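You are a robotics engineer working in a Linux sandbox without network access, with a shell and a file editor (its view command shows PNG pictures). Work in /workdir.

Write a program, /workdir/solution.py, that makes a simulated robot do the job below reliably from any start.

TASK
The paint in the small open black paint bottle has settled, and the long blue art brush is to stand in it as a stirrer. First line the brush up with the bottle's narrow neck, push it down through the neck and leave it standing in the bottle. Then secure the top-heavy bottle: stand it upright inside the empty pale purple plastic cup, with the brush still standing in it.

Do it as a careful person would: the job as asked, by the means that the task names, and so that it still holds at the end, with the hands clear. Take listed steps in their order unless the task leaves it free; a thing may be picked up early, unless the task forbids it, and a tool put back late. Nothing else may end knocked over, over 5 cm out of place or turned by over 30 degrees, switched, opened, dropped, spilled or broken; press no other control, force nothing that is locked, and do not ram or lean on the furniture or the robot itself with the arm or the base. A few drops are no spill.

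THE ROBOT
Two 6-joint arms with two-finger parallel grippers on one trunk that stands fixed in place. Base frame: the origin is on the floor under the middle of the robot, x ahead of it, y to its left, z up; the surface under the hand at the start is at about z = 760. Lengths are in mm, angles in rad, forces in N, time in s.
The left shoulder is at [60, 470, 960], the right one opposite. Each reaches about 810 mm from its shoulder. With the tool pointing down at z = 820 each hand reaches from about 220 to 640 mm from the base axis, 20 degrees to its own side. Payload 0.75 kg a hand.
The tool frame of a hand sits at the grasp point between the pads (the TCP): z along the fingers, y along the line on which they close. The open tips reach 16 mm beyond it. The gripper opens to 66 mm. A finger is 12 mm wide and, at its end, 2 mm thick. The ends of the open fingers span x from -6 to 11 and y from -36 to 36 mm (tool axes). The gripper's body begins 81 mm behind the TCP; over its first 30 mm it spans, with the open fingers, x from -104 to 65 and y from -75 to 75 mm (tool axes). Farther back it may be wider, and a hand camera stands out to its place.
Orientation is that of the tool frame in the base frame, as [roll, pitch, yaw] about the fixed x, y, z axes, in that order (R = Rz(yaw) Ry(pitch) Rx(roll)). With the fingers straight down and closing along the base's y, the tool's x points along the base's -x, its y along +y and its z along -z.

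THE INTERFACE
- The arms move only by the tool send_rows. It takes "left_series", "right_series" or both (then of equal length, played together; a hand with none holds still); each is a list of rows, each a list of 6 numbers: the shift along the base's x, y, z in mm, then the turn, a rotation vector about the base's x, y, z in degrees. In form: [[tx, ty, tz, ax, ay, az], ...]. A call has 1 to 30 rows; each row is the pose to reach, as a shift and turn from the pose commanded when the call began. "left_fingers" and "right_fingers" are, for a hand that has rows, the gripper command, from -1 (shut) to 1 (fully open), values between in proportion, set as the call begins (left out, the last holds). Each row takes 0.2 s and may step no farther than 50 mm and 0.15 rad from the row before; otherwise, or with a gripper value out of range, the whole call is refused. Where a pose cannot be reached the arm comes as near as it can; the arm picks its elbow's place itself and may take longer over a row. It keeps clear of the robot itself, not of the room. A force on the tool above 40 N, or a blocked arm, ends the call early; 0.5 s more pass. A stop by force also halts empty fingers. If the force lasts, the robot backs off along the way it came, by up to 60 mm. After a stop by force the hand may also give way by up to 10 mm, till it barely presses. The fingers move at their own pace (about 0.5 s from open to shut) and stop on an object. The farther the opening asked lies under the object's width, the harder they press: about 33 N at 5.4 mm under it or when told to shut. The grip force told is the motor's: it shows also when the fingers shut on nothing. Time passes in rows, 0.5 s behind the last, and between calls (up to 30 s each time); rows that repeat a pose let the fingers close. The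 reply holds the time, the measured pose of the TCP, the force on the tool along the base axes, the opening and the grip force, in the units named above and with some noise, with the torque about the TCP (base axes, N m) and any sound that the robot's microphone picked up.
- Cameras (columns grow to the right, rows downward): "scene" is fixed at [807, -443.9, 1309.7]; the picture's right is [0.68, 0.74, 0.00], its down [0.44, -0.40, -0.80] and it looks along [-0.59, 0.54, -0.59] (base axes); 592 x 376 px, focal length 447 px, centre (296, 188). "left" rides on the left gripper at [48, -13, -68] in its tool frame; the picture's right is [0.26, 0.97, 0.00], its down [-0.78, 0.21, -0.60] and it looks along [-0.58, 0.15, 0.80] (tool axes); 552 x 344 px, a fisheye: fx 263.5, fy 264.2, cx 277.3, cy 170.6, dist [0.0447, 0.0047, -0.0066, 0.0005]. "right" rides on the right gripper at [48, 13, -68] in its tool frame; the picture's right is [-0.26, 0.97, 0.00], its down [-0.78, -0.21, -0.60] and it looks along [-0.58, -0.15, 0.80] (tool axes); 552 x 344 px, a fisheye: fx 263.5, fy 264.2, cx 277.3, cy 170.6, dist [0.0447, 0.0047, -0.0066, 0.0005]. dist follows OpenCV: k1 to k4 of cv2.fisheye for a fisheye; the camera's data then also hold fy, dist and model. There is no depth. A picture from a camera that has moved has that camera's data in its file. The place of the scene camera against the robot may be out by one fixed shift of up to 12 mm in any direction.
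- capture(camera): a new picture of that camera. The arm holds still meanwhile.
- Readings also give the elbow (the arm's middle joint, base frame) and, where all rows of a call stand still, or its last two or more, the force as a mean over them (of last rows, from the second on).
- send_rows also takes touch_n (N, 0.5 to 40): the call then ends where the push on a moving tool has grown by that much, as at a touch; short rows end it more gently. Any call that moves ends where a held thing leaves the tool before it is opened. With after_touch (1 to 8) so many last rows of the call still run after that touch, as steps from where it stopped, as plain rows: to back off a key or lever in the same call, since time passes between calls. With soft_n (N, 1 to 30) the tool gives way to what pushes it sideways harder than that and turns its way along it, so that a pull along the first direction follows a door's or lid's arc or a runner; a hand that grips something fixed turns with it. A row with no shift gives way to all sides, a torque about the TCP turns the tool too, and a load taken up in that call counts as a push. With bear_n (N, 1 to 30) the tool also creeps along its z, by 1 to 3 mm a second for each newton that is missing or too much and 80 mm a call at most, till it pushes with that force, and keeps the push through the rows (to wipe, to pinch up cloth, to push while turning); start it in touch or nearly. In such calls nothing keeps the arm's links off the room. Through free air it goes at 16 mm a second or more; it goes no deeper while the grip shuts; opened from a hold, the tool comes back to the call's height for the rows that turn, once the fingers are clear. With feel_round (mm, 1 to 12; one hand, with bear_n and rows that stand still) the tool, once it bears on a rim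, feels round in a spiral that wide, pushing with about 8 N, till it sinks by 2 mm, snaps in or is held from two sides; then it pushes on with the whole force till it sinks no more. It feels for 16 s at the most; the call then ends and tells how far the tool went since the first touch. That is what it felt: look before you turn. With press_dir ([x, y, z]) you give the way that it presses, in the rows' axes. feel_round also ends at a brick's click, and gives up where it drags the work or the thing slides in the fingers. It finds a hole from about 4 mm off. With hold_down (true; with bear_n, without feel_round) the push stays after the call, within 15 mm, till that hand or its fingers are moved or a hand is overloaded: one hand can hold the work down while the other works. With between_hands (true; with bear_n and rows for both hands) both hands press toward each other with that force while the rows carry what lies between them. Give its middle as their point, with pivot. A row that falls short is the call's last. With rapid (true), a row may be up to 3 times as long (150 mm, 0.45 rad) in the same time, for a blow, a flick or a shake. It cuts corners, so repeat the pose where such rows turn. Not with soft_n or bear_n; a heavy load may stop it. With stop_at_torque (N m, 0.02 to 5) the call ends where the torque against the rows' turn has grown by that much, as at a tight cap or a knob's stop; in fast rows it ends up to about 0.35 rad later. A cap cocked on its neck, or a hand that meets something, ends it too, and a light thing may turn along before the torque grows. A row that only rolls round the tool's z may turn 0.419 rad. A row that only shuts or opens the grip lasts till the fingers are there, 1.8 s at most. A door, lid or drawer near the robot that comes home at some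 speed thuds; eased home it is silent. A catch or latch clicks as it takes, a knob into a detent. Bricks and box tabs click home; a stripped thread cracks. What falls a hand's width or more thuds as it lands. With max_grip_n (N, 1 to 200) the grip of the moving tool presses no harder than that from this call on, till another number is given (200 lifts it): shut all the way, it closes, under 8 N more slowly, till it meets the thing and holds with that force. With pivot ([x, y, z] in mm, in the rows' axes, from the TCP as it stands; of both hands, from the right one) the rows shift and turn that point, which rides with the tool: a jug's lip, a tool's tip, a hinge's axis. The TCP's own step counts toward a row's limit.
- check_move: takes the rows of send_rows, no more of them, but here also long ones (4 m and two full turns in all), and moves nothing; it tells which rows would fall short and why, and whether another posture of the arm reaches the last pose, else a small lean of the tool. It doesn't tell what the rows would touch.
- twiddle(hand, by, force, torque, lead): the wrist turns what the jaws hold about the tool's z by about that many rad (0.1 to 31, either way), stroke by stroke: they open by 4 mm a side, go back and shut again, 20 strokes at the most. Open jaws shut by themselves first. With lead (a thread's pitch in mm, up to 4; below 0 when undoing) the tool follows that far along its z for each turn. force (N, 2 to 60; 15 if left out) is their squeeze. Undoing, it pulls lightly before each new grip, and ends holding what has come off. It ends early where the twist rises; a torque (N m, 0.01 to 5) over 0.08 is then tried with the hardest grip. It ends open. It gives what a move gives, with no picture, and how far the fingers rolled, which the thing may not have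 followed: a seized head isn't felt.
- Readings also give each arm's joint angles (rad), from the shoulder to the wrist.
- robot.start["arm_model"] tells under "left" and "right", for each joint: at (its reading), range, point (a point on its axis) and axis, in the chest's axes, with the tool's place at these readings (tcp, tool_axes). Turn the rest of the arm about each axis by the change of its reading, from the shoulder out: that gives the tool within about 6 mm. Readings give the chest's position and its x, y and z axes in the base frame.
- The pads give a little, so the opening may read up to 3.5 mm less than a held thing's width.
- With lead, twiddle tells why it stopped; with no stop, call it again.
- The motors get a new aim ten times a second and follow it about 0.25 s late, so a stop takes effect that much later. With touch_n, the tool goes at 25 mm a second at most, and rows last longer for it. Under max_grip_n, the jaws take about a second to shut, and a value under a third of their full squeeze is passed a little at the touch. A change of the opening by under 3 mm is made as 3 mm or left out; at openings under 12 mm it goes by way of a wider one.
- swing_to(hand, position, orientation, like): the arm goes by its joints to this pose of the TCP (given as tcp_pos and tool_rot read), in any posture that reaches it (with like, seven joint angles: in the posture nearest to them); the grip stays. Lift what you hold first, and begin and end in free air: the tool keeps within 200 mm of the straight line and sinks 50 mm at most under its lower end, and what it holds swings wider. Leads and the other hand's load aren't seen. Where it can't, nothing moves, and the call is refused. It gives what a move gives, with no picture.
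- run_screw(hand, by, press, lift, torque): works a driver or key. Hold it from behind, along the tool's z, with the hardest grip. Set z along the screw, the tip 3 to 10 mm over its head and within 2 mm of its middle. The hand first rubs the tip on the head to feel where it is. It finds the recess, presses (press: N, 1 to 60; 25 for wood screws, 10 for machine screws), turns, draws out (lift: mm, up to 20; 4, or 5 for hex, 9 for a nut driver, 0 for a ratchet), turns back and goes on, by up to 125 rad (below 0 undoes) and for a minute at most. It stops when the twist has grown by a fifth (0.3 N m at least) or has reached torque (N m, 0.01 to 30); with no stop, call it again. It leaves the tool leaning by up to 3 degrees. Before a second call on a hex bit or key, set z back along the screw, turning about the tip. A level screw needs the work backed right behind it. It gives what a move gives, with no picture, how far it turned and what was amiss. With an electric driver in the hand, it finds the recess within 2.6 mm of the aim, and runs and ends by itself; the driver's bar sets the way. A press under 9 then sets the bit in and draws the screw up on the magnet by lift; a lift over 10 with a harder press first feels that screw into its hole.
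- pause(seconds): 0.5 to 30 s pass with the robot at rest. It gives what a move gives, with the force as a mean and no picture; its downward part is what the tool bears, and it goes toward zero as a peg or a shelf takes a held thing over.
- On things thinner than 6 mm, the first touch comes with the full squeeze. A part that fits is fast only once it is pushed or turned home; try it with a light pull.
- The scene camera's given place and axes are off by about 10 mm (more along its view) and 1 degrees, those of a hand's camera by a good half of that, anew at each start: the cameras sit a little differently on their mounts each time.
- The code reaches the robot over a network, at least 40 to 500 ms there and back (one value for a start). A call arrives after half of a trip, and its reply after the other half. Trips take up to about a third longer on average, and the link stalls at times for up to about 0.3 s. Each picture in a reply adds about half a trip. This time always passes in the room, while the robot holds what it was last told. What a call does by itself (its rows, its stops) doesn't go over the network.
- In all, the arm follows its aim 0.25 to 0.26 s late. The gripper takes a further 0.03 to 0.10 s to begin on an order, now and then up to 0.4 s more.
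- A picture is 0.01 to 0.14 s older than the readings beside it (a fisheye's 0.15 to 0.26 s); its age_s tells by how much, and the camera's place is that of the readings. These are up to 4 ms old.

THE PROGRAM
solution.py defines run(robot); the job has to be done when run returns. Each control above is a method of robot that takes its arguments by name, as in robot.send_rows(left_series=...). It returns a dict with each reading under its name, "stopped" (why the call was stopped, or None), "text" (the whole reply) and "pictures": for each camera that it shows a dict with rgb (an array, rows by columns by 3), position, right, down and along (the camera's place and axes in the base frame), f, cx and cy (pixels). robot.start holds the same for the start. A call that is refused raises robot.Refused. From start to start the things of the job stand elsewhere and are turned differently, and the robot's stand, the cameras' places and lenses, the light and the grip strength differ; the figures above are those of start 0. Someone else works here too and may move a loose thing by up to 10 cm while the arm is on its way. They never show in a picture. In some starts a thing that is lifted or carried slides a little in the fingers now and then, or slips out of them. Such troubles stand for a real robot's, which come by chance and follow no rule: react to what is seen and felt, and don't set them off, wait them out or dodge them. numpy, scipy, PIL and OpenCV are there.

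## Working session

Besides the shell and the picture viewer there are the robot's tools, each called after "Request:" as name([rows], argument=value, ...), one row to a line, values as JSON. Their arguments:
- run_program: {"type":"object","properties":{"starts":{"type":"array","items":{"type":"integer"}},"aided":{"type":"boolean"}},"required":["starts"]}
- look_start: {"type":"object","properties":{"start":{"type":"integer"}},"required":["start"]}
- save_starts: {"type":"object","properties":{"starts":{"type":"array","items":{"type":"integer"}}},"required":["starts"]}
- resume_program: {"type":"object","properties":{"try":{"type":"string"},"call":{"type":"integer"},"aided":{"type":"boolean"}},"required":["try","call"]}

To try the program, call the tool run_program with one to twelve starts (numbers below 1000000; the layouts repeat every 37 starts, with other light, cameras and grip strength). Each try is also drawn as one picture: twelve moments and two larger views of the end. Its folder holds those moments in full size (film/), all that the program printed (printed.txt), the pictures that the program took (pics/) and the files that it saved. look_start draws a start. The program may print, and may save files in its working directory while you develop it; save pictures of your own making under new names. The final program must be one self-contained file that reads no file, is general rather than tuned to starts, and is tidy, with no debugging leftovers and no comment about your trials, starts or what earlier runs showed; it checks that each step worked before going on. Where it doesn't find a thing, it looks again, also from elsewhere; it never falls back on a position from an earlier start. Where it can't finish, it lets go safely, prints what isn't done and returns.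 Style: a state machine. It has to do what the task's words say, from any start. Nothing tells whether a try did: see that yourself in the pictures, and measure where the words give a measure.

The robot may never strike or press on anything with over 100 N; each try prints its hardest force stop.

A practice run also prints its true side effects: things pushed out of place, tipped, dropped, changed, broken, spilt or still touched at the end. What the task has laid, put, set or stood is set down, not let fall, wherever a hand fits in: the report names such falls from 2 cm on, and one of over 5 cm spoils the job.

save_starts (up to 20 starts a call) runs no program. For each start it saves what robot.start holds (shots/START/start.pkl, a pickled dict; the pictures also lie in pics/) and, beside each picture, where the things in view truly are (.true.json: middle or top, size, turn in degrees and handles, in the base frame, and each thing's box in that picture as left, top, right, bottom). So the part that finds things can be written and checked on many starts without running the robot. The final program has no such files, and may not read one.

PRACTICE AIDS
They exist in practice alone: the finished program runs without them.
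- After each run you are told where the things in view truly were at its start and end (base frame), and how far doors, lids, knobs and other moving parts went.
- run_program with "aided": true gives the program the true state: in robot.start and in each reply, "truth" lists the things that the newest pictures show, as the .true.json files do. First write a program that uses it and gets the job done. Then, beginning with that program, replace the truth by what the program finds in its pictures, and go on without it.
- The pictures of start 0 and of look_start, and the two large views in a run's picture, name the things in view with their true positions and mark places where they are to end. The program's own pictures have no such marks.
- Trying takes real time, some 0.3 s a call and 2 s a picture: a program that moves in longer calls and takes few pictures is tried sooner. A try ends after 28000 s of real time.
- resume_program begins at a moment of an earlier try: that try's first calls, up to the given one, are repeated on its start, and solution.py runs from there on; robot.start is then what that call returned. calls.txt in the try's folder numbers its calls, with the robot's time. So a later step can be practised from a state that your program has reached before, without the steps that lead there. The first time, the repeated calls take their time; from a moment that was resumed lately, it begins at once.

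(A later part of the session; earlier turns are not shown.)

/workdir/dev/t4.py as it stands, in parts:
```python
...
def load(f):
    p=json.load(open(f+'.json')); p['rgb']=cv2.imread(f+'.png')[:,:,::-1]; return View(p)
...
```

Request:
run_program(starts=[2,4,7,13,15,17,18,19], aided=true)

```text
start 2: the program ran to its end; ended at 391 s after 236 calls; force stops 0; side effects: none; picture: runs/025_start2/film.png
truly, at the start (base frame, mm): art brush middle [482.0, -193.0, 765.0], turned -97.0 degrees; paint black top [500.0, 195.0, 764.0], turned -114.0 degrees; black paint bottle middle [500.0, 195.0, 808.0], turned -114.0 degrees; lilac cup top [397.0, -4.0, 764.0], turned 114.0 degrees; marker pen cap middle [392.0, 388.0, 877.0], turned 90.0 degrees; marker pen cap middle [377.0, 402.0, 877.0], turned 90.0 degrees; marker pen middle [392.0, 388.0, 827.0], turned 90.0 degrees; plastic cup middle [397.0, -4.0, 797.0], turned 114.0 degrees; marker pen middle [377.0, 402.0, 827.0], turned 90.0 degrees; pen pot middle [400.0, 410.0, 809.0], turned 90.0 degrees; lid middle [570.0, 190.0, 768.0], turned 90.0 degrees; ball of twine middle [530.0, 400.0, 795.0], turned 90.0 degrees; slop tub middle [420.0, 550.0, 817.0], turned 90.0 degrees; black lacing cord middle [610.0, -55.0, 761.0]; mask cut-out middle [645.0, 45.0, 761.0], turned -180.0 degrees
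truly, at the end (base frame, mm): art brush middle [397.0, -4.0, 881.0], turned -8.0 degrees; paint black top [399.0, -5.0, 768.0], turned -154.0 degrees; black paint bottle middle [399.0, -5.0, 812.0], turned -154.0 degrees; lilac cup top [397.0, -4.0, 764.0], turned 114.0 degrees; marker pen cap middle [377.0, 402.0, 877.0], turned 90.0 degrees; marker pen cap middle [392.0, 388.0, 877.0], turned 90.0 degrees; marker pen middle [377.0, 402.0, 827.0], turned 90.0 degrees; marker pen middle [392.0, 388.0, 827.0], turned 90.0 degrees; pen pot middle [400.0, 410.0, 809.0], turned 90.0 degrees; slop tub middle [420.0, 550.0, 817.0], turned 90.0 degrees; ball of twine middle [530.0, 400.0, 795.0], turned 90.0 degrees; lid middle [650.0, 520.0, 852.0], turned 90.0 degrees
truly, parts that move: punch lever turns from 0 (shut) to 24 (open) degrees: -0 at the start, -0 to -0 on the way, -0 at the end; punch pin slides from 0 (shut) to 6 (open) mm: -0 at the start, -0 to -0 on the way, -0 at the end
The brush stands in the bottle, and the bottle stands in the cup.

start 4: the program ran to its end; ended at 400 s after 278 calls; force stops 0; side effects: none; picture: runs/025_start4/film.png
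truly, at the start (base frame, mm): art brush middle [446.0, -58.0, 765.0], turned 122.0 degrees; paint black top [500.0, 181.0, 764.0], turned 29.0 degrees; black paint bottle middle [500.0, 181.0, 808.0], turned 29.0 degrees; lilac cup top [388.0, 142.0, 764.0], turned 141.0 degrees; marker pen cap middle [342.0, 438.0, 877.0], turned 90.0 degrees; marker pen cap middle [327.0, 452.0, 877.0], turned 90.0 degrees; plastic cup middle [388.0, 142.0, 797.0], turned 141.0 degrees; marker pen middle [342.0, 438.0, 827.0], turned 90.0 degrees; marker pen middle [327.0, 452.0, 827.0], turned 90.0 degrees; ball of twine middle [480.0, 450.0, 795.0], turned 90.0 degrees; pen pot middle [350.0, 460.0, 809.0], turned 90.0 degrees; black lacing cord middle [560.0, -5.0, 761.0]; punch lever middle [593.0, -170.0, 826.0], turned to -0.0 degrees (shut 0.0, open 24.0); lid middle [520.0, 240.0, 768.0], turned 90.0 degrees; awl middle [618.0, -42.0, 767.0], turned -93.0 degrees; mask cut-out middle [595.0, 95.0, 761.0], turned -180.0 degrees
truly, at the end (base frame, mm): art brush middle [385.0, 137.0, 880.0], turned 47.0 degrees; paint black top [388.0, 140.0, 768.0], turned 8.0 degrees; black paint bottle middle [388.0, 140.0, 812.0], turned 8.0 degrees; lilac cup top [388.0, 142.0, 764.0], turned 140.0 degrees; marker pen cap middle [327.0, 452.0, 877.0], turned 90.0 degrees; marker pen cap middle [342.0, 438.0, 877.0], turned 90.0 degrees; marker pen middle [327.0, 452.0, 827.0], turned 90.0 degrees; marker pen middle [342.0, 438.0, 827.0], turned 90.0 degrees; pen pot middle [350.0, 460.0, 809.0], turned 90.0 degrees; ball of twine middle [480.0, 450.0, 795.0], turned 90.0 degrees; plastic cup middle [388.0, 142.0, 797.0], turned 140.0 degrees
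truly, parts that move: punch lever turns from 0 (shut) to 24 (open) degrees: -0 at the start, -0 to -0 on the way, -0 at the end; punch pin slides from 0 (shut) to 6 (open) mm: -0 at the start, -0 to -0 on the way, -0 at the end
pick_brush: the brush is not where it was expected
The brush stands in the bottle, and the bottle stands in the cup.

start 7: the program ran to its end; ended at 328 s after 220 calls; force stops 0; side effects: none; picture: runs/025_start7/film.png
truly, at the start (base frame, mm): art brush middle [452.0, -194.0, 765.0], turned 88.0 degrees; paint black top [436.0, 97.0, 764.0], turned -83.0 degrees; black paint bottle middle [436.0, 97.0, 808.0], turned -83.0 degrees; lilac cup top [309.0, -53.0, 764.0], turned 6.0 degrees; marker pen cap middle [342.0, 338.0, 877.0], turned 90.0 degrees; marker pen cap middle [327.0, 352.0, 877.0], turned 90.0 degrees; plastic cup middle [309.0, -53.0, 797.0], turned 6.0 degrees; marker pen middle [342.0, 338.0, 827.0], turned 90.0 degrees; marker pen middle [327.0, 352.0, 827.0], turned 90.0 degrees; pen pot middle [350.0, 360.0, 809.0], turned 90.0 degrees; lid middle [520.0, 140.0, 768.0], turned 90.0 degrees; punch lever middle [593.0, -270.0, 826.0], turned to -0.0 degrees (shut 0.0, open 24.0); black lacing cord middle [560.0, -105.0, 761.0]; ball of twine middle [480.0, 350.0, 795.0], turned 90.0 degrees; awl middle [618.0, -142.0, 767.0], turned -93.0 degrees; mask cut-out middle [595.0, -5.0, 761.0], turned -180.0 degrees
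truly, at the end (base frame, mm): art brush middle [309.0, -51.0, 880.0], turned -53.0 degrees; paint black top [311.0, -53.0, 768.0], turned -61.0 degrees; black paint bottle middle [311.0, -53.0, 812.0], turned -61.0 degrees; lilac cup top [310.0, -51.0, 764.0], turned 6.0 degrees; punch lever middle [593.0, -270.0, 826.0], turned to -0.0 degrees (shut 0.0, open 24.0)
truly, parts that move: punch lever turns from 0 (shut) to 24 (open) degrees: -0 at the start, -0 to -0 on the way, -0 at the end; punch pin slides from 0 (shut) to 6 (open) mm: -0 at the start, -0 to -0 on the way, -0 at the end
pick_brush: the brush is not where it was expected
The brush stands in the bottle, and the bottle stands in the cup.

start 13: the program ran to its end; ended at 282 s after 229 calls; force stops 0; side effects: none; picture: runs/025_start13/film.png
truly, at the start (base frame, mm): art brush middle [423.0, -193.0, 765.0], turned 58.0 degrees; paint black top [418.0, -10.0, 764.0], turned 17.0 degrees; black paint bottle middle [418.0, -10.0, 808.0], turned 17.0 degrees; lilac cup top [392.0, 89.0, 764.0], turned -55.0 degrees; plastic cup middle [392.0, 89.0, 797.0], turned -55.0 degrees; marker pen cap middle [342.0, 338.0, 877.0], turned 90.0 degrees; marker pen cap middle [327.0, 352.0, 877.0], turned 90.0 degrees; marker pen middle [342.0, 338.0, 827.0], turned 90.0 degrees; lid middle [520.0, 140.0, 768.0], turned 90.0 degrees; marker pen middle [327.0, 352.0, 827.0], turned 90.0 degrees; pen pot middle [350.0, 360.0, 809.0], turned 90.0 degrees; ball of twine middle [480.0, 350.0, 795.0], turned 90.0 degrees; mask cut-out middle [595.0, -5.0, 761.0], turned -180.0 degrees; black lacing cord middle [560.0, -105.0, 761.0]; blank tag middle [660.0, 245.0, 761.0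], turned 90.0 degrees; punch lever middle [593.0, -270.0, 826.0], turned to -0.0 degrees (shut 0.0, open 24.0)
truly, at the end (base frame, mm): art brush middle [394.0, 92.0, 881.0], turned -168.0 degrees; paint black top [393.0, 91.0, 768.0], turned 36.0 degrees; black paint bottle middle [393.0, 91.0, 812.0], turned 36.0 degrees; lilac cup top [392.0, 89.0, 764.0], turned -55.0 degrees; marker pen cap middle [342.0, 338.0, 877.0], turned 90.0 degrees; marker pen middle [327.0, 352.0, 827.0], turned 90.0 degrees; marker pen middle [342.0, 338.0, 827.0], turned 90.0 degrees; slop tub middle [370.0, 500.0, 817.0], turned 90.0 degrees; pen pot middle [350.0, 360.0, 809.0], turned 90.0 degrees; ball of twine middle [480.0, 350.0, 795.0], turned 90.0 degrees; lid middle [600.0, 470.0, 852.0], turned 90.0 degrees; lid middle [600.0, 540.0, 852.0], turned 90.0 degrees; grey paint bottle middle [600.0, 470.0, 808.0], turned 90.0 degrees; punch lever middle [593.0, -270.0, 826.0], turned to -0.0 degrees (shut 0.0, open 24.0); white paint bottle middle [600.0, 540.0, 808.0], turned 90.0 degrees
truly, parts that move: punch lever turns from 0 (shut) to 24 (open) degrees: -0 at the start, -0 to -0 on the way, -0 at the end
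check_end: the brush is not where it was expected
The brush stands in the bottle, and the bottle stands in the cup.

start 15: the program ran to its end; ended at 804 s after 617 calls; force stops 0; side effects: brush was not pressed home; picture: runs/025_start15/film.png
truly, at the start (base frame, mm): art brush middle [399.0, -199.0, 765.0], turned 44.0 degrees; paint black top [500.0, -34.0, 764.0], turned 62.0 degrees; black paint bottle middle [500.0, -34.0, 808.0], turned 62.0 degrees; lilac cup top [370.0, 63.0, 764.0], turned -88.0 degrees; marker pen cap middle [342.0, 288.0, 877.0], turned 90.0 degrees; marker pen cap middle [327.0, 302.0, 877.0], turned 90.0 degrees; plastic cup middle [370.0, 63.0, 797.0], turned -88.0 degrees; marker pen middle [342.0, 288.0, 827.0], turned 90.0 degrees; marker pen middle [327.0, 302.0, 827.0], turned 90.0 degrees; pen pot middle [350.0, 310.0, 809.0], turned 90.0 degrees; lid middle [520.0, 90.0, 768.0], turned 90.0 degrees; punch lever middle [593.0, -320.0, 826.0], turned to -0.0 degrees (shut 0.0, open 24.0); black lacing cord middle [560.0, -155.0, 761.0]; ball of twine middle [480.0, 300.0, 795.0], turned 90.0 degrees; awl middle [618.0, -192.0, 767.0], turned -93.0 degrees; mask cut-out middle [595.0, -55.0, 761.0], turned -180.0 degrees
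truly, at the end (base frame, mm): art brush middle [365.0, 63.0, 879.0], turned 62.0 degrees; paint black top [367.0, 68.0, 768.0], turned 91.0 degrees; black paint bottle middle [367.0, 68.0, 812.0], turned 91.0 degrees; lilac cup top [369.0, 65.0, 764.0], turned -88.0 degrees; marker pen cap middle [327.0, 302.0, 877.0], turned 90.0 degrees; marker pen cap middle [342.0, 288.0, 877.0], turned 90.0 degrees; slop tub middle [370.0, 450.0, 817.0], turned 90.0 degrees; marker pen middle [327.0, 302.0, 827.0], turned 90.0 degrees; marker pen middle [342.0, 288.0, 827.0], turned 90.0 degrees; pen pot middle [350.0, 310.0, 809.0], turned 90.0 degrees; ball of twine middle [480.0, 300.0, 795.0], turned 90.0 degrees; lid middle [600.0, 420.0, 852.0], turned 90.0 degrees; lid middle [600.0, 490.0, 852.0], turned 90.0 degrees; punch lever middle [593.0, -320.0, 826.0], turned to -0.0 degrees (shut 0.0, open 24.0); grey paint bottle middle [600.0, 420.0, 808.0], turned 90.0 degrees; white paint bottle middle [600.0, 490.0, 808.0], turned 90.0 degrees
truly, parts that move: punch lever turns from 0 (shut) to 24 (open) degrees: -0 at the start, -0 to -0 on the way, -0 at the end; punch pin slides from 0 (shut) to 6 (open) mm: -0 at the start, -0 to -0 on the way, -0 at the end
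carry_bottle: the bottle has slipped out of the fingers
carry_bottle: the bottle has slipped out of the fingers
carry_bottle: the bottle has slipped out of the fingers
carry_bottle: the bottle has slipped out of the fingers
check_end: the brush is not where it was expected
check_end: the brush is not where it was expected
The brush stands in the bottle, and the bottle stands in the cup.

start 17: the program ran to its end; ended at 326 s after 229 calls; force stops 0; side effects: none; picture: runs/025_start17/film.png
truly, at the start (base frame, mm): art brush middle [384.0, -42.0, 765.0], turned 33.0 degrees; paint black top [494.0, 123.0, 764.0], turned -20.0 degrees; black paint bottle middle [494.0, 123.0, 808.0], turned -20.0 degrees; lilac cup top [381.0, 176.0, 764.0], turned 44.0 degrees; marker pen cap middle [342.0, 438.0, 877.0], turned 90.0 degrees; marker pen cap middle [327.0, 452.0, 877.0], turned 90.0 degrees; marker pen middle [342.0, 438.0, 827.0], turned 90.0 degrees; plastic cup middle [381.0, 176.0, 797.0], turned 44.0 degrees; marker pen middle [327.0, 452.0, 827.0], turned 90.0 degrees; pen pot middle [350.0, 460.0, 809.0], turned 90.0 degrees; black lacing cord middle [560.0, -5.0, 761.0]; punch lever middle [593.0, -170.0, 826.0], turned to -0.0 degrees (shut 0.0, open 24.0); ball of twine middle [480.0, 450.0, 795.0], turned 90.0 degrees; awl middle [618.0, -42.0, 767.0], turned -93.0 degrees; lid middle [520.0, 240.0, 768.0], turned 90.0 degrees; mask cut-out middle [595.0, 95.0, 761.0], turned -180.0 degrees
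truly, at the end (base frame, mm): art brush middle [379.0, 177.0, 881.0], turned -36.0 degrees; paint black top [380.0, 176.0, 768.0], turned -50.0 degrees; black paint bottle middle [380.0, 176.0, 812.0], turned -50.0 degrees; lilac cup top [381.0, 176.0, 764.0], turned 44.0 degrees; marker pen cap middle [327.0, 452.0, 877.0], turned 90.0 degrees; marker pen cap middle [342.0, 438.0, 877.0], turned 90.0 degrees; marker pen middle [327.0, 452.0, 827.0], turned 90.0 degrees; marker pen middle [342.0, 438.0, 827.0], turned 90.0 degrees; pen pot middle [350.0, 460.0, 809.0], turned 90.0 degrees; plastic cup middle [381.0, 176.0, 797.0], turned 44.0 degrees
truly, parts that move: punch lever turns from 0 (shut) to 24 (open) degrees: -0 at the start, -0 to -0 on the way, -0 at the end; punch pin slides from 0 (shut) to 6 (open) mm: -0 at the start, -0 to -0 on the way, -0 at the end
check_end: the brush is not where it was expected
The brush stands in the bottle, and the bottle stands in the cup.

start 18: the program ran to its end; ended at 216 s after 171 calls; force stops 0; side effects: none; picture: runs/025_start18/film.png
truly, at the start (base frame, mm): art brush middle [420.0, -51.0, 765.0], turned 1.0 degrees; paint black top [461.0, 91.0, 764.0], turned -29.0 degrees; black paint bottle middle [461.0, 91.0, 808.0], turned -29.0 degrees; lilac cup top [322.0, 76.0, 764.0], turned -35.0 degrees; marker pen cap middle [342.0, 338.0, 877.0], turned 90.0 degrees; marker pen cap middle [327.0, 352.0, 877.0], turned 90.0 degrees; plastic cup middle [322.0, 76.0, 797.0], turned -35.0 degrees; marker pen middle [342.0, 338.0, 827.0], turned 90.0 degrees; marker pen middle [327.0, 352.0, 827.0], turned 90.0 degrees; pen pot middle [350.0, 360.0, 809.0], turned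 90.0 degrees; ball of twine middle [480.0, 350.0, 795.0], turned 90.0 degrees; lid middle [520.0, 140.0, 768.0], turned 90.0 degrees; black lacing cord middle [560.0, -105.0, 761.0]; mask cut-out middle [595.0, -5.0, 761.0], turned -180.0 degrees; awl middle [618.0, -142.0, 767.0], turned -93.0 degrees; punch lever middle [593.0, -270.0, 826.0], turned to -0.0 degrees (shut 0.0, open 24.0)
truly, at the end (base frame, mm): art brush middle [328.0, 77.0, 880.0], turned 177.0 degrees; paint black top [325.0, 77.0, 768.0], turned -8.0 degrees; black paint bottle middle [325.0, 77.0, 812.0], turned -8.0 degrees; lilac cup top [322.0, 76.0, 764.0], turned -36.0 degrees; marker pen cap middle [327.0, 352.0, 877.0], turned 90.0 degrees; marker pen cap middle [342.0, 338.0, 877.0], turned 90.0 degrees; marker pen middle [327.0, 352.0, 827.0], turned 90.0 degrees; marker pen middle [342.0, 338.0, 827.0], turned 90.0 degrees; slop tub middle [370.0, 500.0, 817.0], turned 90.0 degrees; pen pot middle [350.0, 360.0, 809.0], turned 90.0 degrees; ball of twine middle [480.0, 350.0, 795.0], turned 90.0 degrees; lid middle [600.0, 470.0, 852.0], turned 90.0 degrees; grey paint bottle middle [600.0, 470.0, 808.0], turned 90.0 degrees; punch lever middle [593.0, -270.0, 826.0], turned to -0.0 degrees (shut 0.0, open 24.0)
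truly, parts that move: punch lever turns from 0 (shut) to 24 (open) degrees: -0 at the start, -0 to -0 on the way, -0 at the end
The brush stands in the bottle, and the bottle stands in the cup.

start 19: the program ran to its end; ended at 360 s after 262 calls; force stops 0; side effects: none; picture: runs/025_start19/film.png
truly, at the start (base frame, mm): art brush middle [470.0, -62.0, 765.0], turned -76.0 degrees; paint black top [416.0, 136.0, 764.0], turned 148.0 degrees; black paint bottle middle [416.0, 136.0, 808.0], turned 148.0 degrees; lilac cup top [328.0, 38.0, 764.0], turned 34.0 degrees; plastic cup middle [328.0, 38.0, 797.0], turned 34.0 degrees; marker pen cap middle [342.0, 338.0, 877.0], turned 90.0 degrees; marker pen cap middle [327.0, 352.0, 877.0], turned 90.0 degrees; marker pen middle [342.0, 338.0, 827.0], turned 90.0 degrees; marker pen middle [327.0, 352.0, 827.0], turned 90.0 degrees; pen pot middle [350.0, 360.0, 809.0], turned 90.0 degrees; black lacing cord middle [560.0, -105.0, 761.0]; mask cut-out middle [595.0, -5.0, 761.0], turned -180.0 degrees; ball of twine middle [480.0, 350.0, 795.0], turned 90.0 degrees; lid middle [520.0, 140.0, 768.0], turned 90.0 degrees; punch lever middle [593.0, -270.0, 826.0], turned to -0.0 degrees (shut 0.0, open 24.0); awl middle [618.0, -142.0, 767.0], turned -93.0 degrees
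truly, at the end (base frame, mm): art brush middle [330.0, 42.0, 880.0], turned -121.0 degrees; paint black top [328.0, 39.0, 768.0], turned 39.0 degrees; black paint bottle middle [328.0, 39.0, 812.0], turned 39.0 degrees; lilac cup top [328.0, 38.0, 764.0], turned 34.0 degrees; marker pen cap middle [327.0, 352.0, 877.0], turned 90.0 degrees; marker pen cap middle [342.0, 338.0, 877.0], turned 90.0 degrees; marker pen middle [327.0, 352.0, 827.0], turned 90.0 degrees; marker pen middle [342.0, 338.0, 827.0], turned 90.0 degrees; slop tub middle [370.0, 500.0, 817.0], turned 90.0 degrees; pen pot middle [350.0, 360.0, 809.0], turned 90.0 degrees; ball of twine middle [480.0, 350.0, 795.0], turned 90.0 degrees; lid middle [600.0, 470.0, 852.0], turned 90.0 degrees; lid middle [600.0, 540.0, 852.0], turned 90.0 degrees; grey paint bottle middle [600.0, 470.0, 808.0], turned 90.0 degrees; punch lever middle [593.0, -270.0, 826.0], turned to -0.0 degrees (shut 0.0, open 24.0); white paint bottle middle [600.0, 540.0, 808.0], turned 90.0 degrees
truly, parts that move: punch lever turns from 0 (shut) to 24 (open) degrees: -0 at the start, -0 to -0 on the way, -0 at the end; punch pin slides from 0 (shut) to 6 (open) mm: -0 at the start, -0 to -0 on the way, -0 at the end
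line_up: the brush is not where it was expected
carry_bottle: the pictures do not agree on the bottle
The brush stands in the bottle, and the bottle stands in the cup.
```

```bash
cd /workdir && dev/w 025 | cut -c1-170
```

```text
#### 025_start13
  pick_brush  [31] brush_pick 8 right [156.0, 0.0, 1.0, -0.15] 
   down 4.6  line_up  [55] swing r [ 93 19 154 53 -18 57] at [ 441.7 11.7 1175.2] err [ 1.9 2.3 -15.3] 
  line_up  [55] swing r [ 93 19 154 53 -18 57] at [ 441.7 11.7 1175.2] err [ 1.9 2.3 -15.3] 
  line_up  [55] swing r [ 93 19 154 53 -18 57] at [ 441.7 11.7 1175.2] err [ 1.9 2.3 -15.3] 
   down -1.9  lift_bottle  [104] bottle_carry 8 right [1.05, 0.21, 1.4] 
   down 0.5  check_end  M14 [166, 170] FAILED the brush is not where it was expected
  check_end !! Setback the brush is not where it was expected

#### 025_start15
  pick_brush  [31] brush_pick 21 right [156.0, 0.0, -1.0, 0.0] 
   down -0.4   down -0.2  lift_bottle  [108] bottle_carry 9 right [1.05, 0.21, 1.4] 
  carry_bottle !! Setback the bottle has slipped out of the fingers
  lift_bottle  [180] bottle_carry 19 right [1.22, 0.35, 1.57] 
  carry_bottle !! Setback the bottle has slipped out of the fingers
  lift_bottle  [262] bottle_carry 24 right [1.4, 0.35, 1.75] 
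  carry_bottle !! Setback the bottle has slipped out of the fingers
  lift_bottle  [344] bottle_carry 29 right [0.7, 0.21, 1.05] 
  carry_bottle !! Setback the bottle has slipped out of the fingers
  lift_bottle  [427] bottle_carry 51 right [0.35, 0.35, 0.7] 
   down -0.2  check_end  M32 [477, 481] FAILED the brush is not where it was expected
  check_end !! Setback the brush is not where it was expected
  check_end  M33 [542, 546] FAILED the brush is not where it was expected
  check_end !! Setback the brush is not where it was expected

#### 025_start17
  pick_brush  [31] brush_pick 60 right [156.0, 0.0, -1.0, 0.0] 
   down 2.4  line_up  [54] swing r [ 88 65 117 -59 35 -83] at [530.4 36.5 956.3] err [ 1.9 2.2 -26.9] 
   down -2.8  lift_bottle  [108] bottle_carry 44 left [-1.75, 0.35, -2.09] 
   down -2.2  check_end  M13 [166, 170] FAILED the brush is not where it was expected
  check_end !! Setback the brush is not where it was expected

#### 025_start18
  pick_brush  [31] brush_pick 18 right [143.0, 0.21, 1.0, -0.15] 
   down 1.9  line_up  [54] swing r [ 85 53 134 -82 19 -39] at [ 524.2 14.9 1036.9] err [ 2.9 -1.5 17.8] 
   down -2.0  lift_bottle  [104] bottle_carry 18 right [1.4, 0.35, 1.75] 
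   down -1.1
#### 025_start19
  pick_brush  [31] brush_pick 70 right [143.0, 0.0, 1.0, -0.3] 
   down 1.4  line_up  M3 [63, 67] FAILED the brush is not where it was expected
  line_up !! Setback the brush is not where it was expected
   down -0.3  lift_bottle  [152] bottle_carry 54 left [-0.35, 0.35, -1.22] 
  carry_bottle  M14 [180, 184] FAILED the pictures do not agree on the bottle
  carry_bottle !! Setback the pictures do not agree on the bottle
   down -0.7
#### 025_start2
  pick_brush  [31] brush_pick 495 right [170.0, 0.0, 1.0, -0.15] 
  pick_brush  [31] bottle_shift 95 [431.7 132.3 760. ] (13.3s)
   down 2.9  pick_brush  [92] brush_pick 13 right [156.0, 0.0, 1.0, -0.15] 
  pick_brush  FORCE 107 35
   down 3.9   down -0.5  lift_bottle  [167] bottle_carry 26 left [-0.7, 0.21, -1.05] 
   down -1.7
#### 025_start4
  pick_brush  [31] brush_pick 182 right [156.0, 0.0, 1.0, 0.15] 
  pick_brush  [31] bottle_shift 123 [513.3 87.9 760. ] (10.2s)
   down 2.0  pick_brush  [88] brush_pick 40 right [156.0, 0.0, 1.0, 0.15] 
  pick_brush  M4 [95] FAILED the brush is not where it was expected
  pick_brush !! Setback the brush is not where it was expected
  pick_brush  [140] brush_pick 38 right [156.0, 0.0, -1.0, 0.0] 
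   down 1.9  line_up  [163] swing r [ 71 44 121 -90 22 -213] at [ 598.1 -58.1 1120.7] err [ 3.7 0.2 -19.3] 
   down -1.2  lift_bottle  [216] bottle_carry 16 left [-1.57, 0.35, -2.09] 
   down -1.0
#### 025_start7
  pick_brush  [31] brush_pick 11 right [143.0, 0.0, 1.0, 0.15] 
  pick_brush  M1 [38] FAILED the brush is not where it was expected
  pick_brush !! Setback the brush is not where it was expected
  pick_brush  [83] brush_pick 19 right [143.0, 0.21, 1.0, 0.0] 
   down 3.8   down -1.9  lift_bottle  [156] bottle_carry 24 right [1.4, 0.35, 1.75] 
   down 2.4
```

View /workdir/runs/025_start15/film.png

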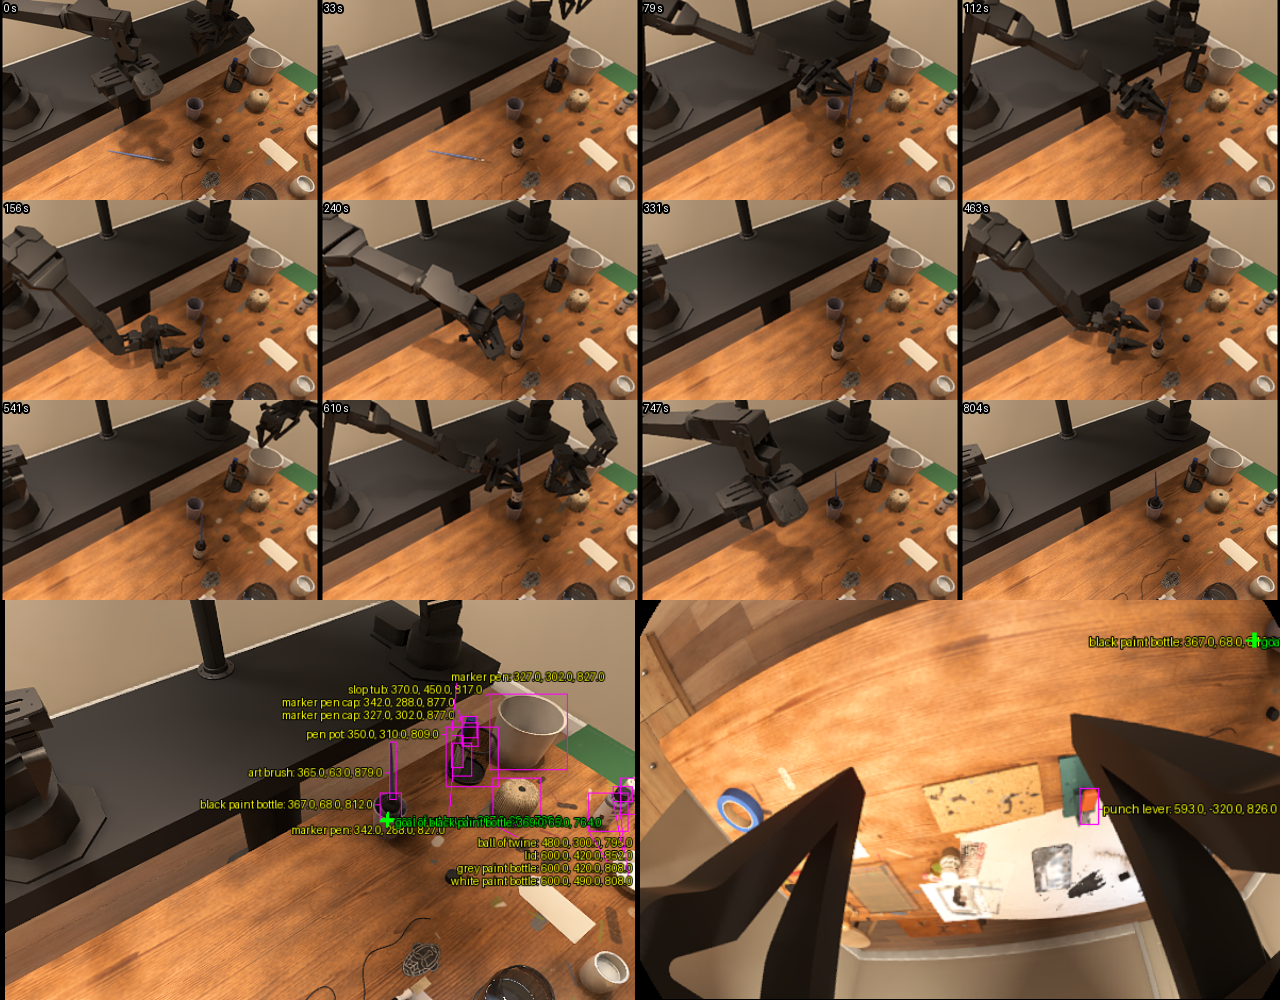

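```bash
cd /workdir && ls runs/025_start15 | head -30; cat runs/025_start15/printed.txt | head -20; python - <<'P'
import pickle,numpy as np,glob
L=pickle.load(open('/workdir/runs/025_start15/log.pkl','rb'))
print(L[5]['truth']['art brush']); print(L[5]['truth']['black paint bottle'])
for m,r in enumerate(L):
    t=r['truth']; b,o=t['art brush'],t['black paint bottle']
    print(m,r['views'][0]['pic'][0],r['base'][0],r['other'] and r['other'][0],b['centre'],b['tilt'],o['centre'],o['tilt'])
P
```

```text
calls.txt
debug.txt
film
film.png
log.pkl
pics
printed.txt
room.npy
roomviews.pkl
solution.py
state_0.pkl
state_103.pkl
state_108.pkl
state_125.pkl
state_126.pkl
state_130.pkl
state_172.pkl
state_180.pkl
state_195.pkl
state_196.pkl
state_200.pkl
state_254.pkl
state_262.pkl
state_277.pkl
state_278.pkl
state_282.pkl
state_31.pkl
state_336.pkl
state_344.pkl
state_360.pkl
carry_bottle: the bottle has slipped out of the fingers
carry_bottle: the bottle has slipped out of the fingers
carry_bottle: the bottle has slipped out of the fingers
carry_bottle: the bottle has slipped out of the fingers
check_end: the brush is not where it was expected
check_end: the brush is not where it was expected
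The brush stands in the bottle, and the bottle stands in the cup.
{'name': 'art brush', 'centre': [494.0, -31.0, 938.0], 'size': [225.0, 9.0, 10.0], 'yaw': -9.0, 'tilt': 93, 'foot_top_z': [826.0, 1051.0]}
{'name': 'black paint bottle', 'centre': [500.0, -34.0, 808.0], 'size': [35.0, 35.0, 96.0], 'yaw': 62.0, 'tilt': 0, 'foot_top_z': [760.0, 856.0]}
0 35 brush None [399.0, -199.0, 765.0] 0 [500.0, -34.0, 808.0] 0
1 38 brush None [399.0, -199.0, 765.0] 0 [500.0, -34.0, 808.0] 0
2 41 brush None [399.0, -199.0, 765.0] 0 [500.0, -34.0, 808.0] 0
3 65 bottle brush [495.0, -27.0, 1018.0] 96 [500.0, -34.0, 808.0] 0
4 72 bottle brush [494.0, -31.0, 978.0] 93 [500.0, -34.0, 808.0] 0
5 84 bottle brush [494.0, -31.0, 938.0] 93 [500.0, -34.0, 808.0] 0
6 104 bottle brush [499.0, -36.0, 877.0] 92 [500.0, -34.0, 808.0] 0
7 115 bottle None [499.0, -36.0, 877.0] 92 [500.0, -34.0, 808.0] 0
8 118 bottle None [499.0, -36.0, 877.0] 92 [500.0, -34.0, 808.0] 0
9 121 bottle None [499.0, -36.0, 877.0] 92 [500.0, -34.0, 808.0] 0
10 124 bottle None [499.0, -36.0, 877.0] 92 [500.0, -34.0, 808.0] 0
11 176 bottle brush [501.0, -41.0, 876.0] 94 [504.0, -42.0, 808.0] 0
12 184 bottle None [501.0, -41.0, 876.0] 94 [504.0, -42.0, 808.0] 0
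13 187 bottle None [501.0, -41.0, 876.0] 94 [504.0, -42.0, 808.0] 0
14 190 bottle None [501.0, -41.0, 876.0] 94 [504.0, -42.0, 808.0] 0
15 194 bottle None [501.0, -41.0, 876.0] 94 [504.0, -42.0, 808.0] 0
16 258 bottle brush [506.0, -45.0, 876.0] 93 [507.0, -42.0, 808.0] 0
17 267 bottle None [506.0, -45.0, 876.0] 93 [507.0, -42.0, 808.0] 0
18 270 bottle None [506.0, -45.0, 876.0] 93 [507.0, -42.0, 808.0] 0
19 273 bottle None [506.0, -45.0, 876.0] 93 [507.0, -42.0, 808.0] 0
20 276 bottle None [506.0, -45.0, 876.0] 93 [507.0, -42.0, 808.0] 0
21 340 bottle brush [503.0, -42.0, 875.0] 93 [502.0, -37.0, 808.0] 0
22 349 bottle None [503.0, -42.0, 875.0] 93 [502.0, -37.0, 808.0] 0
23 352 bottle None [503.0, -42.0, 875.0] 93 [502.0, -37.0, 808.0] 0
24 356 bottle None [503.0, -42.0, 875.0] 93 [502.0, -37.0, 808.0] 0
25 359 bottle None [503.0, -42.0, 875.0] 93 [502.0, -37.0, 808.0] 0
26 423 bottle brush [505.0, -38.0, 876.0] 99 [509.0, -35.0, 808.0] 0
27 432 bottle None [505.0, -38.0, 876.0] 99 [509.0, -35.0, 808.0] 0
28 435 bottle None [505.0, -38.0, 876.0] 99 [509.0, -35.0, 808.0] 0
29 438 bottle None [505.0, -38.0, 876.0] 99 [509.0, -35.0, 808.0] 0
30 447 cup bottle [368.0, 53.0, 974.0] 98 [370.0, 56.0, 906.0] 2
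31 455 cup bottle [366.0, 63.0, 963.0] 99 [369.0, 66.0, 895.0] 1
32 477 cup brush [365.0, 63.0, 879.0] 100 [367.0, 68.0, 812.0] 0
33 542 cup brush [365.0, 63.0, 879.0] 100 [367.0, 68.0, 812.0] 0
34 607 cup brush [365.0, 63.0, 879.0] 100 [367.0, 68.0, 812.0] 0
```

```bash
cd /workdir && grep -v "stops so far" runs/025_start15/debug.txt | sed -E 's/ +/ /g' | awk '/== push_down/,/== recover/' | cut -c1-190 | head -70
```

```text
== push_down call 76 t 97.9
 [77] move r to [ 491.6 -48.1 1010.9] err [-0.1 0.7 0.6] 
 [77] ease_down 105.0 -> [1. 0.5] 
 [78] move r to [ 491.6 -47.7 1008.9] err [ 0.7 -0.9 -1.6] 
 [78] ease_down 103.0 -> [ 0.8 -1.6] 
 [79] move r to [492.2 -48.2 999. ] err [-1.3 0.2 -0.9] 
 [79] ease_down 93.0 -> [ 0.8 -0.8] 
 [80] move r to [491. -48.2 991.9] err [-0.5 0.2 -1. ] 
 [80] ease_down 86.0 -> [ 1.1 -1. ] 
 [81] move r to [490.6 -48.1 983.8] err [ 0.6 -1.2 -1.5] 
 [81] ease_down 78.0 -> [ 0.9 -1.5] 
 [82] move r to [491.1 -48.8 973.9] err [-0.1 0.2 0.2] 
 [82] ease_down 68.0 -> [0.4 0.3] 
 [85] swing l [ 33 50 133 64 92 26] at [567.9 191.9 963.5] err [-0.1 -0.3 -0.2] 
 [86] swing l [ 85 19 167 1 76 -3] at [390.6 89.7 985.8] err [ 1. -0.2 1.8] 
 M5 [84, 88] bottle [501.2 -47. 760. ] sup 0.80 brush [499.5 -45.2 825.6] sup 0.88 offset [-1.7 1.7 65.6] tilt [-0.5 0.2]
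 true centre diff [ -6. 3. 130.] measured [ -2.7 2.1 130.1] tilts 0 93
 [89] move r to [493.9 -51.2 966.1] err [-0.7 1. -3.4] 
 [90] move r to [493.9 -51.2 954.7] err [ 0.8 -0.3 -0.6] 
 [91] move r to [493.9 -51.2 946.1] err [ 0.4 0.1 -1.6] 
 [92] move r to [493.9 -51.2 936.5] err [ 0.1 -1. -1.9] 
 [93] move r to [493.9 -51.2 926.6] err [-0.6 1.7 0.7] 
 [94] move r to [493.9 -51.2 919.3] err [0.5 0.2 1. ] 
 [95] move r to [493.9 -51.2 917.3] err [ 0.3 -0.5 -0.8] 
 [96] move r to [493.9 -51.2 913.5] err [ 0.4 -0. 0.3] 
 [97] move r to [493.9 -51.2 910.8] err [0.3 0.3 1.7] 
 [98] move r to [493.9 -51.2 909.5] err [0.5 0.5 3. ] 
 [99] move r to [493.9 -51.2 909.5] err [0.7 0.5 2.9] 
 [100] touch_down -0.2 
 [101] set_fingers r 66.0 -> 65.9 
 [102] move r to [426.9 -67.7 916.1] err [ 0.1 -0.1 2. ] 
== check_brush call 103 t 135.9
 [105] swing l [ 63 42 131 135 159 87] at [ 318.2 39.6 1118.7] err [ 0.2 0.2 -1.4] 
 [106] swing l [ 40 81 114 154 132 120] at [520.3 68.3 984. ] err [-0.8 0.3 -2.1] 
 M6 [104, 108] bottle [498.4 -39.9 760. ] sup 0.70 brush [497.5 -35.9 764.6] sup 0.90 offset [-0.9 4. 4.6] tilt [ 0.9 -3.3]
 true centre diff [-1. -2. 69.] measured [ 0.8 -2.5 68.9] tilts 0 92
== lift_bottle call 108 t 141.0
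 [108] bottle_carry 9 right [1.05, 0.21, 1.4] 
 [109] swing l [ 17 -37 178 0 173 17] at [ 299.1 429.5 1113.2] err [-0.9 -0.5 3.2] 
 [111] set_fingers r 50.0 -> 49.9 
 [112] swing r [ 52 -8 252 -70 -84 74] at [ 361.6 -186.2 1009.9] err [-0.1 0.2 5.3] 
 [113] swing r [ 54 50 210 -74 -71 39] at [ 451.6 -131.3 855.7] err [ 0.6 -0.5 1.5] 
 M7 [115] bottle [518.1 -51.9 760. ] sup 0.96 hand err [-0.5 0.2 3.2] [-2.5 2. 0.1]
 [116] move r to [494.7 -93.2 857.6] err [-2. -1.6 1.2] 
 M8 [118] bottle [518.4 -51.5 760. ] sup 0.78 hand err [-0. -0. -2.3] [ 0.2 0.1 -0. ]
 [119] move r to [517.3 -54.3 852.9] err [-0.3 0.8 0.7] 
 M9 [121] bottle [516.5 -49.4 760. ] sup 0.64 hand err [ 0. -0. -3.8] [ 0.1 -0.3 0. ]
 [122] move r to [515.5 -52.2 856.7] err [ 0.1 -1.1 -0.7] 
 M10 [124] bottle [516.3 -49.4 760. ] sup 0.61 hand err [ 0. -0. 0.1] [ 0.3 -0.1 -0. ]
 [125] set_fingers r 0.0 -> 17.2 
== carry_bottle call 125 t 164.8
!! Setback the bottle has slipped out of the fingers
== recover call 126 t 168.1
```

```bash
cd /workdir && python - <<'P'
import pickle,numpy as np,glob,os
for d in sorted(glob.glob('/workdir/runs/0[12][0-9]*')):
    if not os.path.exists(d+'/log.pkl'): continue
    L=pickle.load(open(d+'/log.pkl','rb'))
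    rows=[r for r in L if r.get('other') and r['other'][0]=='brush' and isinstance(r.get('hidden'),tuple) and np.isfinite(r['hidden'][0]) and 'art brush' in r['truth']]
    if not rows: continue
    s=''
    for r in (rows[0],rows[-1]):
        t=r['truth']; b,o=t['art brush'],t['black paint bottle']
        s+=f" | {r['base'][0]} d {np.subtract(b['centre'],o['centre'])} tilt {b['tilt']} foot {np.subtract(b['foot_top_z'],o['foot_top_z'][0])} bt {o['tilt']}"
    print(os.path.basename(d),s)
P
head -c 1500 runs/025_start15/calls.txt; ls runs/025_start15 | grep -v state_; cat shots/15/pics/*scene*.true.json 2>/dev/null | python -c "
import json,sys
for t in json.load(sys.stdin) if 1 else []:
    if any(k in str(t) for k in ('brush','paint b','cup')): print(t)" | cut -c1-400
```

```text
015_start25  | bottle d [-18.  15. 193.] tilt 91 foot [129. 354.] bt 0 | bottle d [-18.  15. 193.] tilt 91 foot [129. 354.] bt 0
016_start25  | bottle d [-17.  14. 193.] tilt 92 foot [128. 354.] bt 0 | bottle d [ 1.  0. 69.] tilt 91 foot [  4. 229.] bt 0
018_start2  | bottle d [-2.  1. 69.] tilt 92 foot [  4. 229.] bt 0 | cup d [-2.  1. 69.] tilt 91 foot [  4. 229.] bt 0
018_start3  | bottle d [-2. -2. 69.] tilt 94 foot [  4. 229.] bt 0 | cup d [ 0. -3. 68.] tilt 94 foot [  4. 229.] bt 0
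019_start0  | bottle d [-1. -2. 69.] tilt 93 foot [  4. 229.] bt 0 | cup d [ 1. -3. 68.] tilt 95 foot [  4. 229.] bt 0
019_start12  | bottle d [-2. -1. 69.] tilt 92 foot [  4. 229.] bt 0 | cup d [-3.  1. 68.] tilt 93 foot [  4. 229.] bt 0
019_start3  | bottle d [-2. -1. 69.] tilt 93 foot [  4. 229.] bt 0 | cup d [ 0. -3. 69.] tilt 93 foot [  4. 229.] bt 0
023_start0  | bottle d [-2. -2. 69.] tilt 93 foot [  4. 229.] bt 0 | cup d [-3. -2. 69.] tilt 94 foot [  4. 229.] bt 0
023_start14  | bottle d [ 0.  2. 69.] tilt 91 foot [  4. 229.] bt 0 | cup d [ 1.  2. 69.] tilt 91 foot [  4. 229.] bt 0
023_start16  | bottle d [ 0. -2. 69.] tilt 91 foot [  4. 229.] bt 0 | cup d [-2. -4. 67.] tilt 98 foot [  3. 227.] bt 0
023_start26  | bottle d [-1. -2. 69.] tilt 92 foot [  4. 229.] bt 0 | cup d [ 1.  2. 68.] tilt 86 foot [  4. 229.] bt 0
024_start1  | bottle d [-1. -1. 69.] tilt 90 foot [  4. 229.] bt 0 | cup d [-2. -3. 68.] tilt 83 foot [  3. 228.] bt 0
024_start11  | bottle d [-3.  0. 69.] tilt 93 foot [  4. 229.] bt 0 | cup d [-2.  1. 69.] tilt 93 foot [  4. 229.] bt 0
024_start4  | bottle d [-3.  0. 69.] tilt 94 foot [  4. 229.] bt 0 | cup d [ 1. -2. 68.] tilt 87 foot [  4. 229.] bt 0
024_start6  | bottle d [ 1. -2. 69.] tilt 93 foot [  4. 229.] bt 0 | cup d [ 1. -3. 69.] tilt 94 foot [  4. 229.] bt 0
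024_start8  | bottle d [ 2. -1. 69.] tilt 92 foot [  4. 229.] bt 0 | cup d [-4. -3. 67.] tilt 99 foot [  3. 227.] bt 0
024_start9  | bottle d [ 2. -1. 69.] tilt 92 foot [  4. 229.] bt 0 | cup d [ 0. -2. 69.] tilt 93 foot [  4. 229.] bt 0
025_start13  | bottle d [ 1.  1. 69.] tilt 90 foot [  4. 229.] bt 0 | cup d [ 1.  1. 69.] tilt 89 foot [  4. 229.] bt 0
025_start15  | bottle d [-1. -2. 69.] tilt 92 foot [  4. 229.] bt 0 | cup d [-2. -5. 67.] tilt 100 foot [  4. 227.] bt 0
025_start17  | bottle d [-2.  0. 69.] tilt 91 foot [  4. 229.] bt 0 | cup d [-1.  1. 69.] tilt 90 foot [  4. 229.] bt 0
025_start18  | bottle d [-2. -2. 69.] tilt 92 foot [  4. 229.] bt 0 | cup d [ 3.  0. 68.] tilt 92 foot [  4. 229.] bt 0
025_start19  | bottle d [-3.  1. 68.] tilt 87 foot [  3. 228.] bt 0 | cup d [ 2.  3. 68.] tilt 86 foot [  3. 228.] bt 0
025_start2  | bottle d [-1.  0. 69.] tilt 92 foot [  4. 229.] bt 0 | cup d [-2.  1. 69.] tilt 93 foot [  4. 229.] bt 0
025_start4  | bottle d [-1. -1. 69.] tilt 90 foot [  4. 229.] bt 0 | cup d [-3. -3. 68.] tilt 93 foot [  4. 228.] bt 0
025_start7  | bottle d [-1. -2. 69.] tilt 93 foot [  4. 229.] bt 0 | cup d [-2.  2. 68.] tilt 83 foot [  3. 228.] bt 0
1 1.7 s swing_to
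2 2.8 s send_rows
3 4.0 s swing_to
4 5.1 s send_rows
5 7.0 s send_rows
6 7.2 s capture
7 9.2 s send_rows
8 9.3 s capture
9 11.1 s swing_to
10 12.2 s send_rows
11 14.1 s send_rows
12 14.2 s capture
13 16.2 s send_rows
14 16.4 s capture
15 17.8 s swing_to
16 18.9 s send_rows
17 20.8 s swing_to
18 21.9 s send_rows
19 23.8 s send_rows
20 23.9 s capture
21 25.9 s send_rows
22 26.1 s capture
23 27.9 s swing_to
24 29.0 s send_rows
25 30.9 s send_rows
26 31.0 s capture
27 33.0 s send_rows
28 33.2 s capture
29 34.6 s swing_to
30 35.7 s send_rows
31 36.0 s capture
32 40.2 s send_rows
33 42.0 s swing_to
34 43.1 s send_rows
35 43.3 s capture
36 45.8 s send_rows
37 46.9 s send_rows
38 47.0 s capture
39 48.9 s send_rows
40 50.0 s send_rows
41 50.2 s capture
42 51.8 s send_rows
43 53.3 s send_rows
44 54.6 s send_rows
45 55.9 s send_rows
46 57.1 s send_rows
47 58.4 s send_rows
48 59.5 s send_rows
49 61.1 s send_rows
50 62.4 s send_rows
51 64.1 s send_rows
52 67.0 s send_rows
53 68.0 s send_rows
54 69.9 s swing_to
55 71.4 s swing_to
56 72.8 s swing_to
57 74.0 s swing_to
58 75.4 s swing_to
59 76.5 s send_rows
60 77.7 s send_rows
61 78.8 s send_rows
62 80.3 s send_rows
63 83.0 s swing_to
64 84.1 s send_rows
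65 84.2 s capture
66 86.1 s swing_to
67 87.9 s swing_to
68 88.9 s send_rows
69 89.1 s capture
70 91.9 s send_rows
71 93.0 s send_rows
72 93.1 s capture
73 94.8 s swing_to
74 96.8 s swing_to
75 97.9 s send_rows
76 98.0 s capture
77 100.0 s send_rows
78 101.3 s send_rows
79 10calls.txt
debug.txt
film
film.png
log.pkl
pics
printed.txt
room.npy
roomviews.pkl
solution.py
```

```bash
cd /workdir && printf 'def run(robot):\n    pass\n' > solution.py
```

```text
(no output)
```

Request:
resume_program(try="025_start15", call=108)

```text
start 15: the program ran to its end; ended at 141 s after 0 calls; force stops 0; side effects: none; picture: runs/026_start15/film.png
truly, at the start (base frame, mm): art brush middle [399.0, -199.0, 765.0], turned 44.0 degrees; paint black top [500.0, -34.0, 764.0], turned 62.0 degrees; black paint bottle middle [500.0, -34.0, 808.0], turned 62.0 degrees; lilac cup top [370.0, 63.0, 764.0], turned -88.0 degrees; marker pen cap middle [342.0, 288.0, 877.0], turned 90.0 degrees; marker pen cap middle [327.0, 302.0, 877.0], turned 90.0 degrees; plastic cup middle [370.0, 63.0, 797.0], turned -88.0 degrees; marker pen middle [342.0, 288.0, 827.0], turned 90.0 degrees; marker pen middle [327.0, 302.0, 827.0], turned 90.0 degrees; pen pot middle [350.0, 310.0, 809.0], turned 90.0 degrees; lid middle [520.0, 90.0, 768.0], turned 90.0 degrees; punch lever middle [593.0, -320.0, 826.0], turned to -0.0 degrees (shut 0.0, open 24.0); black lacing cord middle [560.0, -155.0, 761.0]; ball of twine middle [480.0, 300.0, 795.0], turned 90.0 degrees; awl middle [618.0, -192.0, 767.0], turned -93.0 degrees; mask cut-out middle [595.0, -55.0, 761.0], turned -180.0 degrees
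truly, at the end (base frame, mm): art brush middle [498.0, -35.0, 877.0], turned 22.0 degrees; paint black top [500.0, -34.0, 764.0], turned 62.0 degrees; black paint bottle middle [500.0, -34.0, 808.0], turned 62.0 degrees; lilac cup top [370.0, 63.0, 764.0], turned -88.0 degrees; plastic cup middle [370.0, 63.0, 797.0], turned -88.0 degrees; lid middle [520.0, 90.0, 768.0], turned 90.0 degrees; black lacing cord middle [560.0, -155.0, 761.0]; mask cut-out middle [595.0, -55.0, 761.0], turned -180.0 degrees; rinse jar middle [720.0, -16.0, 813.0], turned 90.0 degrees; awl middle [618.0, -192.0, 767.0], turned -93.0 degrees; blank tag middle [660.0, 195.0, 761.0], turned 90.0 degrees; ball of twine middle [480.0, 300.0, 795.0], turned 90.0 degrees; marker pen cap middle [342.0, 288.0, 877.0], turned 90.0 degrees; marker pen cap middle [327.0, 302.0, 877.0], turned 90.0 degrees; cup of creamer middle [770.0, 140.0, 788.0], turned 90.0 degrees; marker pen middle [342.0, 288.0, 827.0], turned 90.0 degrees
truly, parts that move: punch lever turns from 0 (shut) to 24 (open) degrees: -0 at the start, -0 to -0 on the way, -0 at the end
```

Request:
resume_program(try="025_start15", call=427)

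```text
start 15: the program ran to its end; ended at 558 s after 0 calls; force stops 0; side effects: paint black was not pressed home; picture: runs/027_start15/film.png
truly, at the start (base frame, mm): art brush middle [399.0, -199.0, 765.0], turned 44.0 degrees; paint black top [500.0, -34.0, 764.0], turned 62.0 degrees; black paint bottle middle [500.0, -34.0, 808.0], turned 62.0 degrees; lilac cup top [370.0, 63.0, 764.0], turned -88.0 degrees; marker pen cap middle [342.0, 288.0, 877.0], turned 90.0 degrees; marker pen cap middle [327.0, 302.0, 877.0], turned 90.0 degrees; plastic cup middle [370.0, 63.0, 797.0], turned -88.0 degrees; marker pen middle [342.0, 288.0, 827.0], turned 90.0 degrees; marker pen middle [327.0, 302.0, 827.0], turned 90.0 degrees; pen pot middle [350.0, 310.0, 809.0], turned 90.0 degrees; lid middle [520.0, 90.0, 768.0], turned 90.0 degrees; punch lever middle [593.0, -320.0, 826.0], turned to -0.0 degrees (shut 0.0, open 24.0); black lacing cord middle [560.0, -155.0, 761.0]; ball of twine middle [480.0, 300.0, 795.0], turned 90.0 degrees; awl middle [618.0, -192.0, 767.0], turned -93.0 degrees; mask cut-out middle [595.0, -55.0, 761.0], turned -180.0 degrees
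truly, at the end (base frame, mm): art brush middle [503.0, -45.0, 875.0], turned -6.0 degrees; paint black top [508.0, -46.0, 764.0], turned 51.0 degrees; black paint bottle middle [508.0, -46.0, 808.0], turned 51.0 degrees; lilac cup top [370.0, 63.0, 764.0], turned -88.0 degrees; black lacing cord middle [560.0, -155.0, 761.0]; awl middle [618.0, -192.0, 767.0], turned -93.0 degrees; mask cut-out middle [595.0, -55.0, 761.0], turned -180.0 degrees; punch lever middle [593.0, -320.0, 826.0], turned to -0.0 degrees (shut 0.0, open 24.0); plastic cup middle [370.0, 63.0, 797.0], turned -88.0 degrees; lid middle [520.0, 90.0, 768.0], turned 90.0 degrees; lever punch middle [602.0, -320.0, 782.0], turned 90.0 degrees; marker pen cap middle [327.0, 302.0, 877.0], turned 90.0 degrees; marker pen cap middle [342.0, 288.0, 877.0], turned 90.0 degrees; rinse jar middle [720.0, -16.0, 813.0], turned 90.0 degrees; plastic card middle [736.0, -99.0, 767.0], turned 90.0 degrees; long eyelash yarn middle [743.0, -171.0, 761.0]
truly, parts that move: punch lever turns from 0 (shut) to 24 (open) degrees: -0 at the start, -0 to -0 on the way, -0 at the end; punch pin slides from 0 (shut) to 6 (open) mm: -0 at the start, -0 to -0 on the way, -0 at the end
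```

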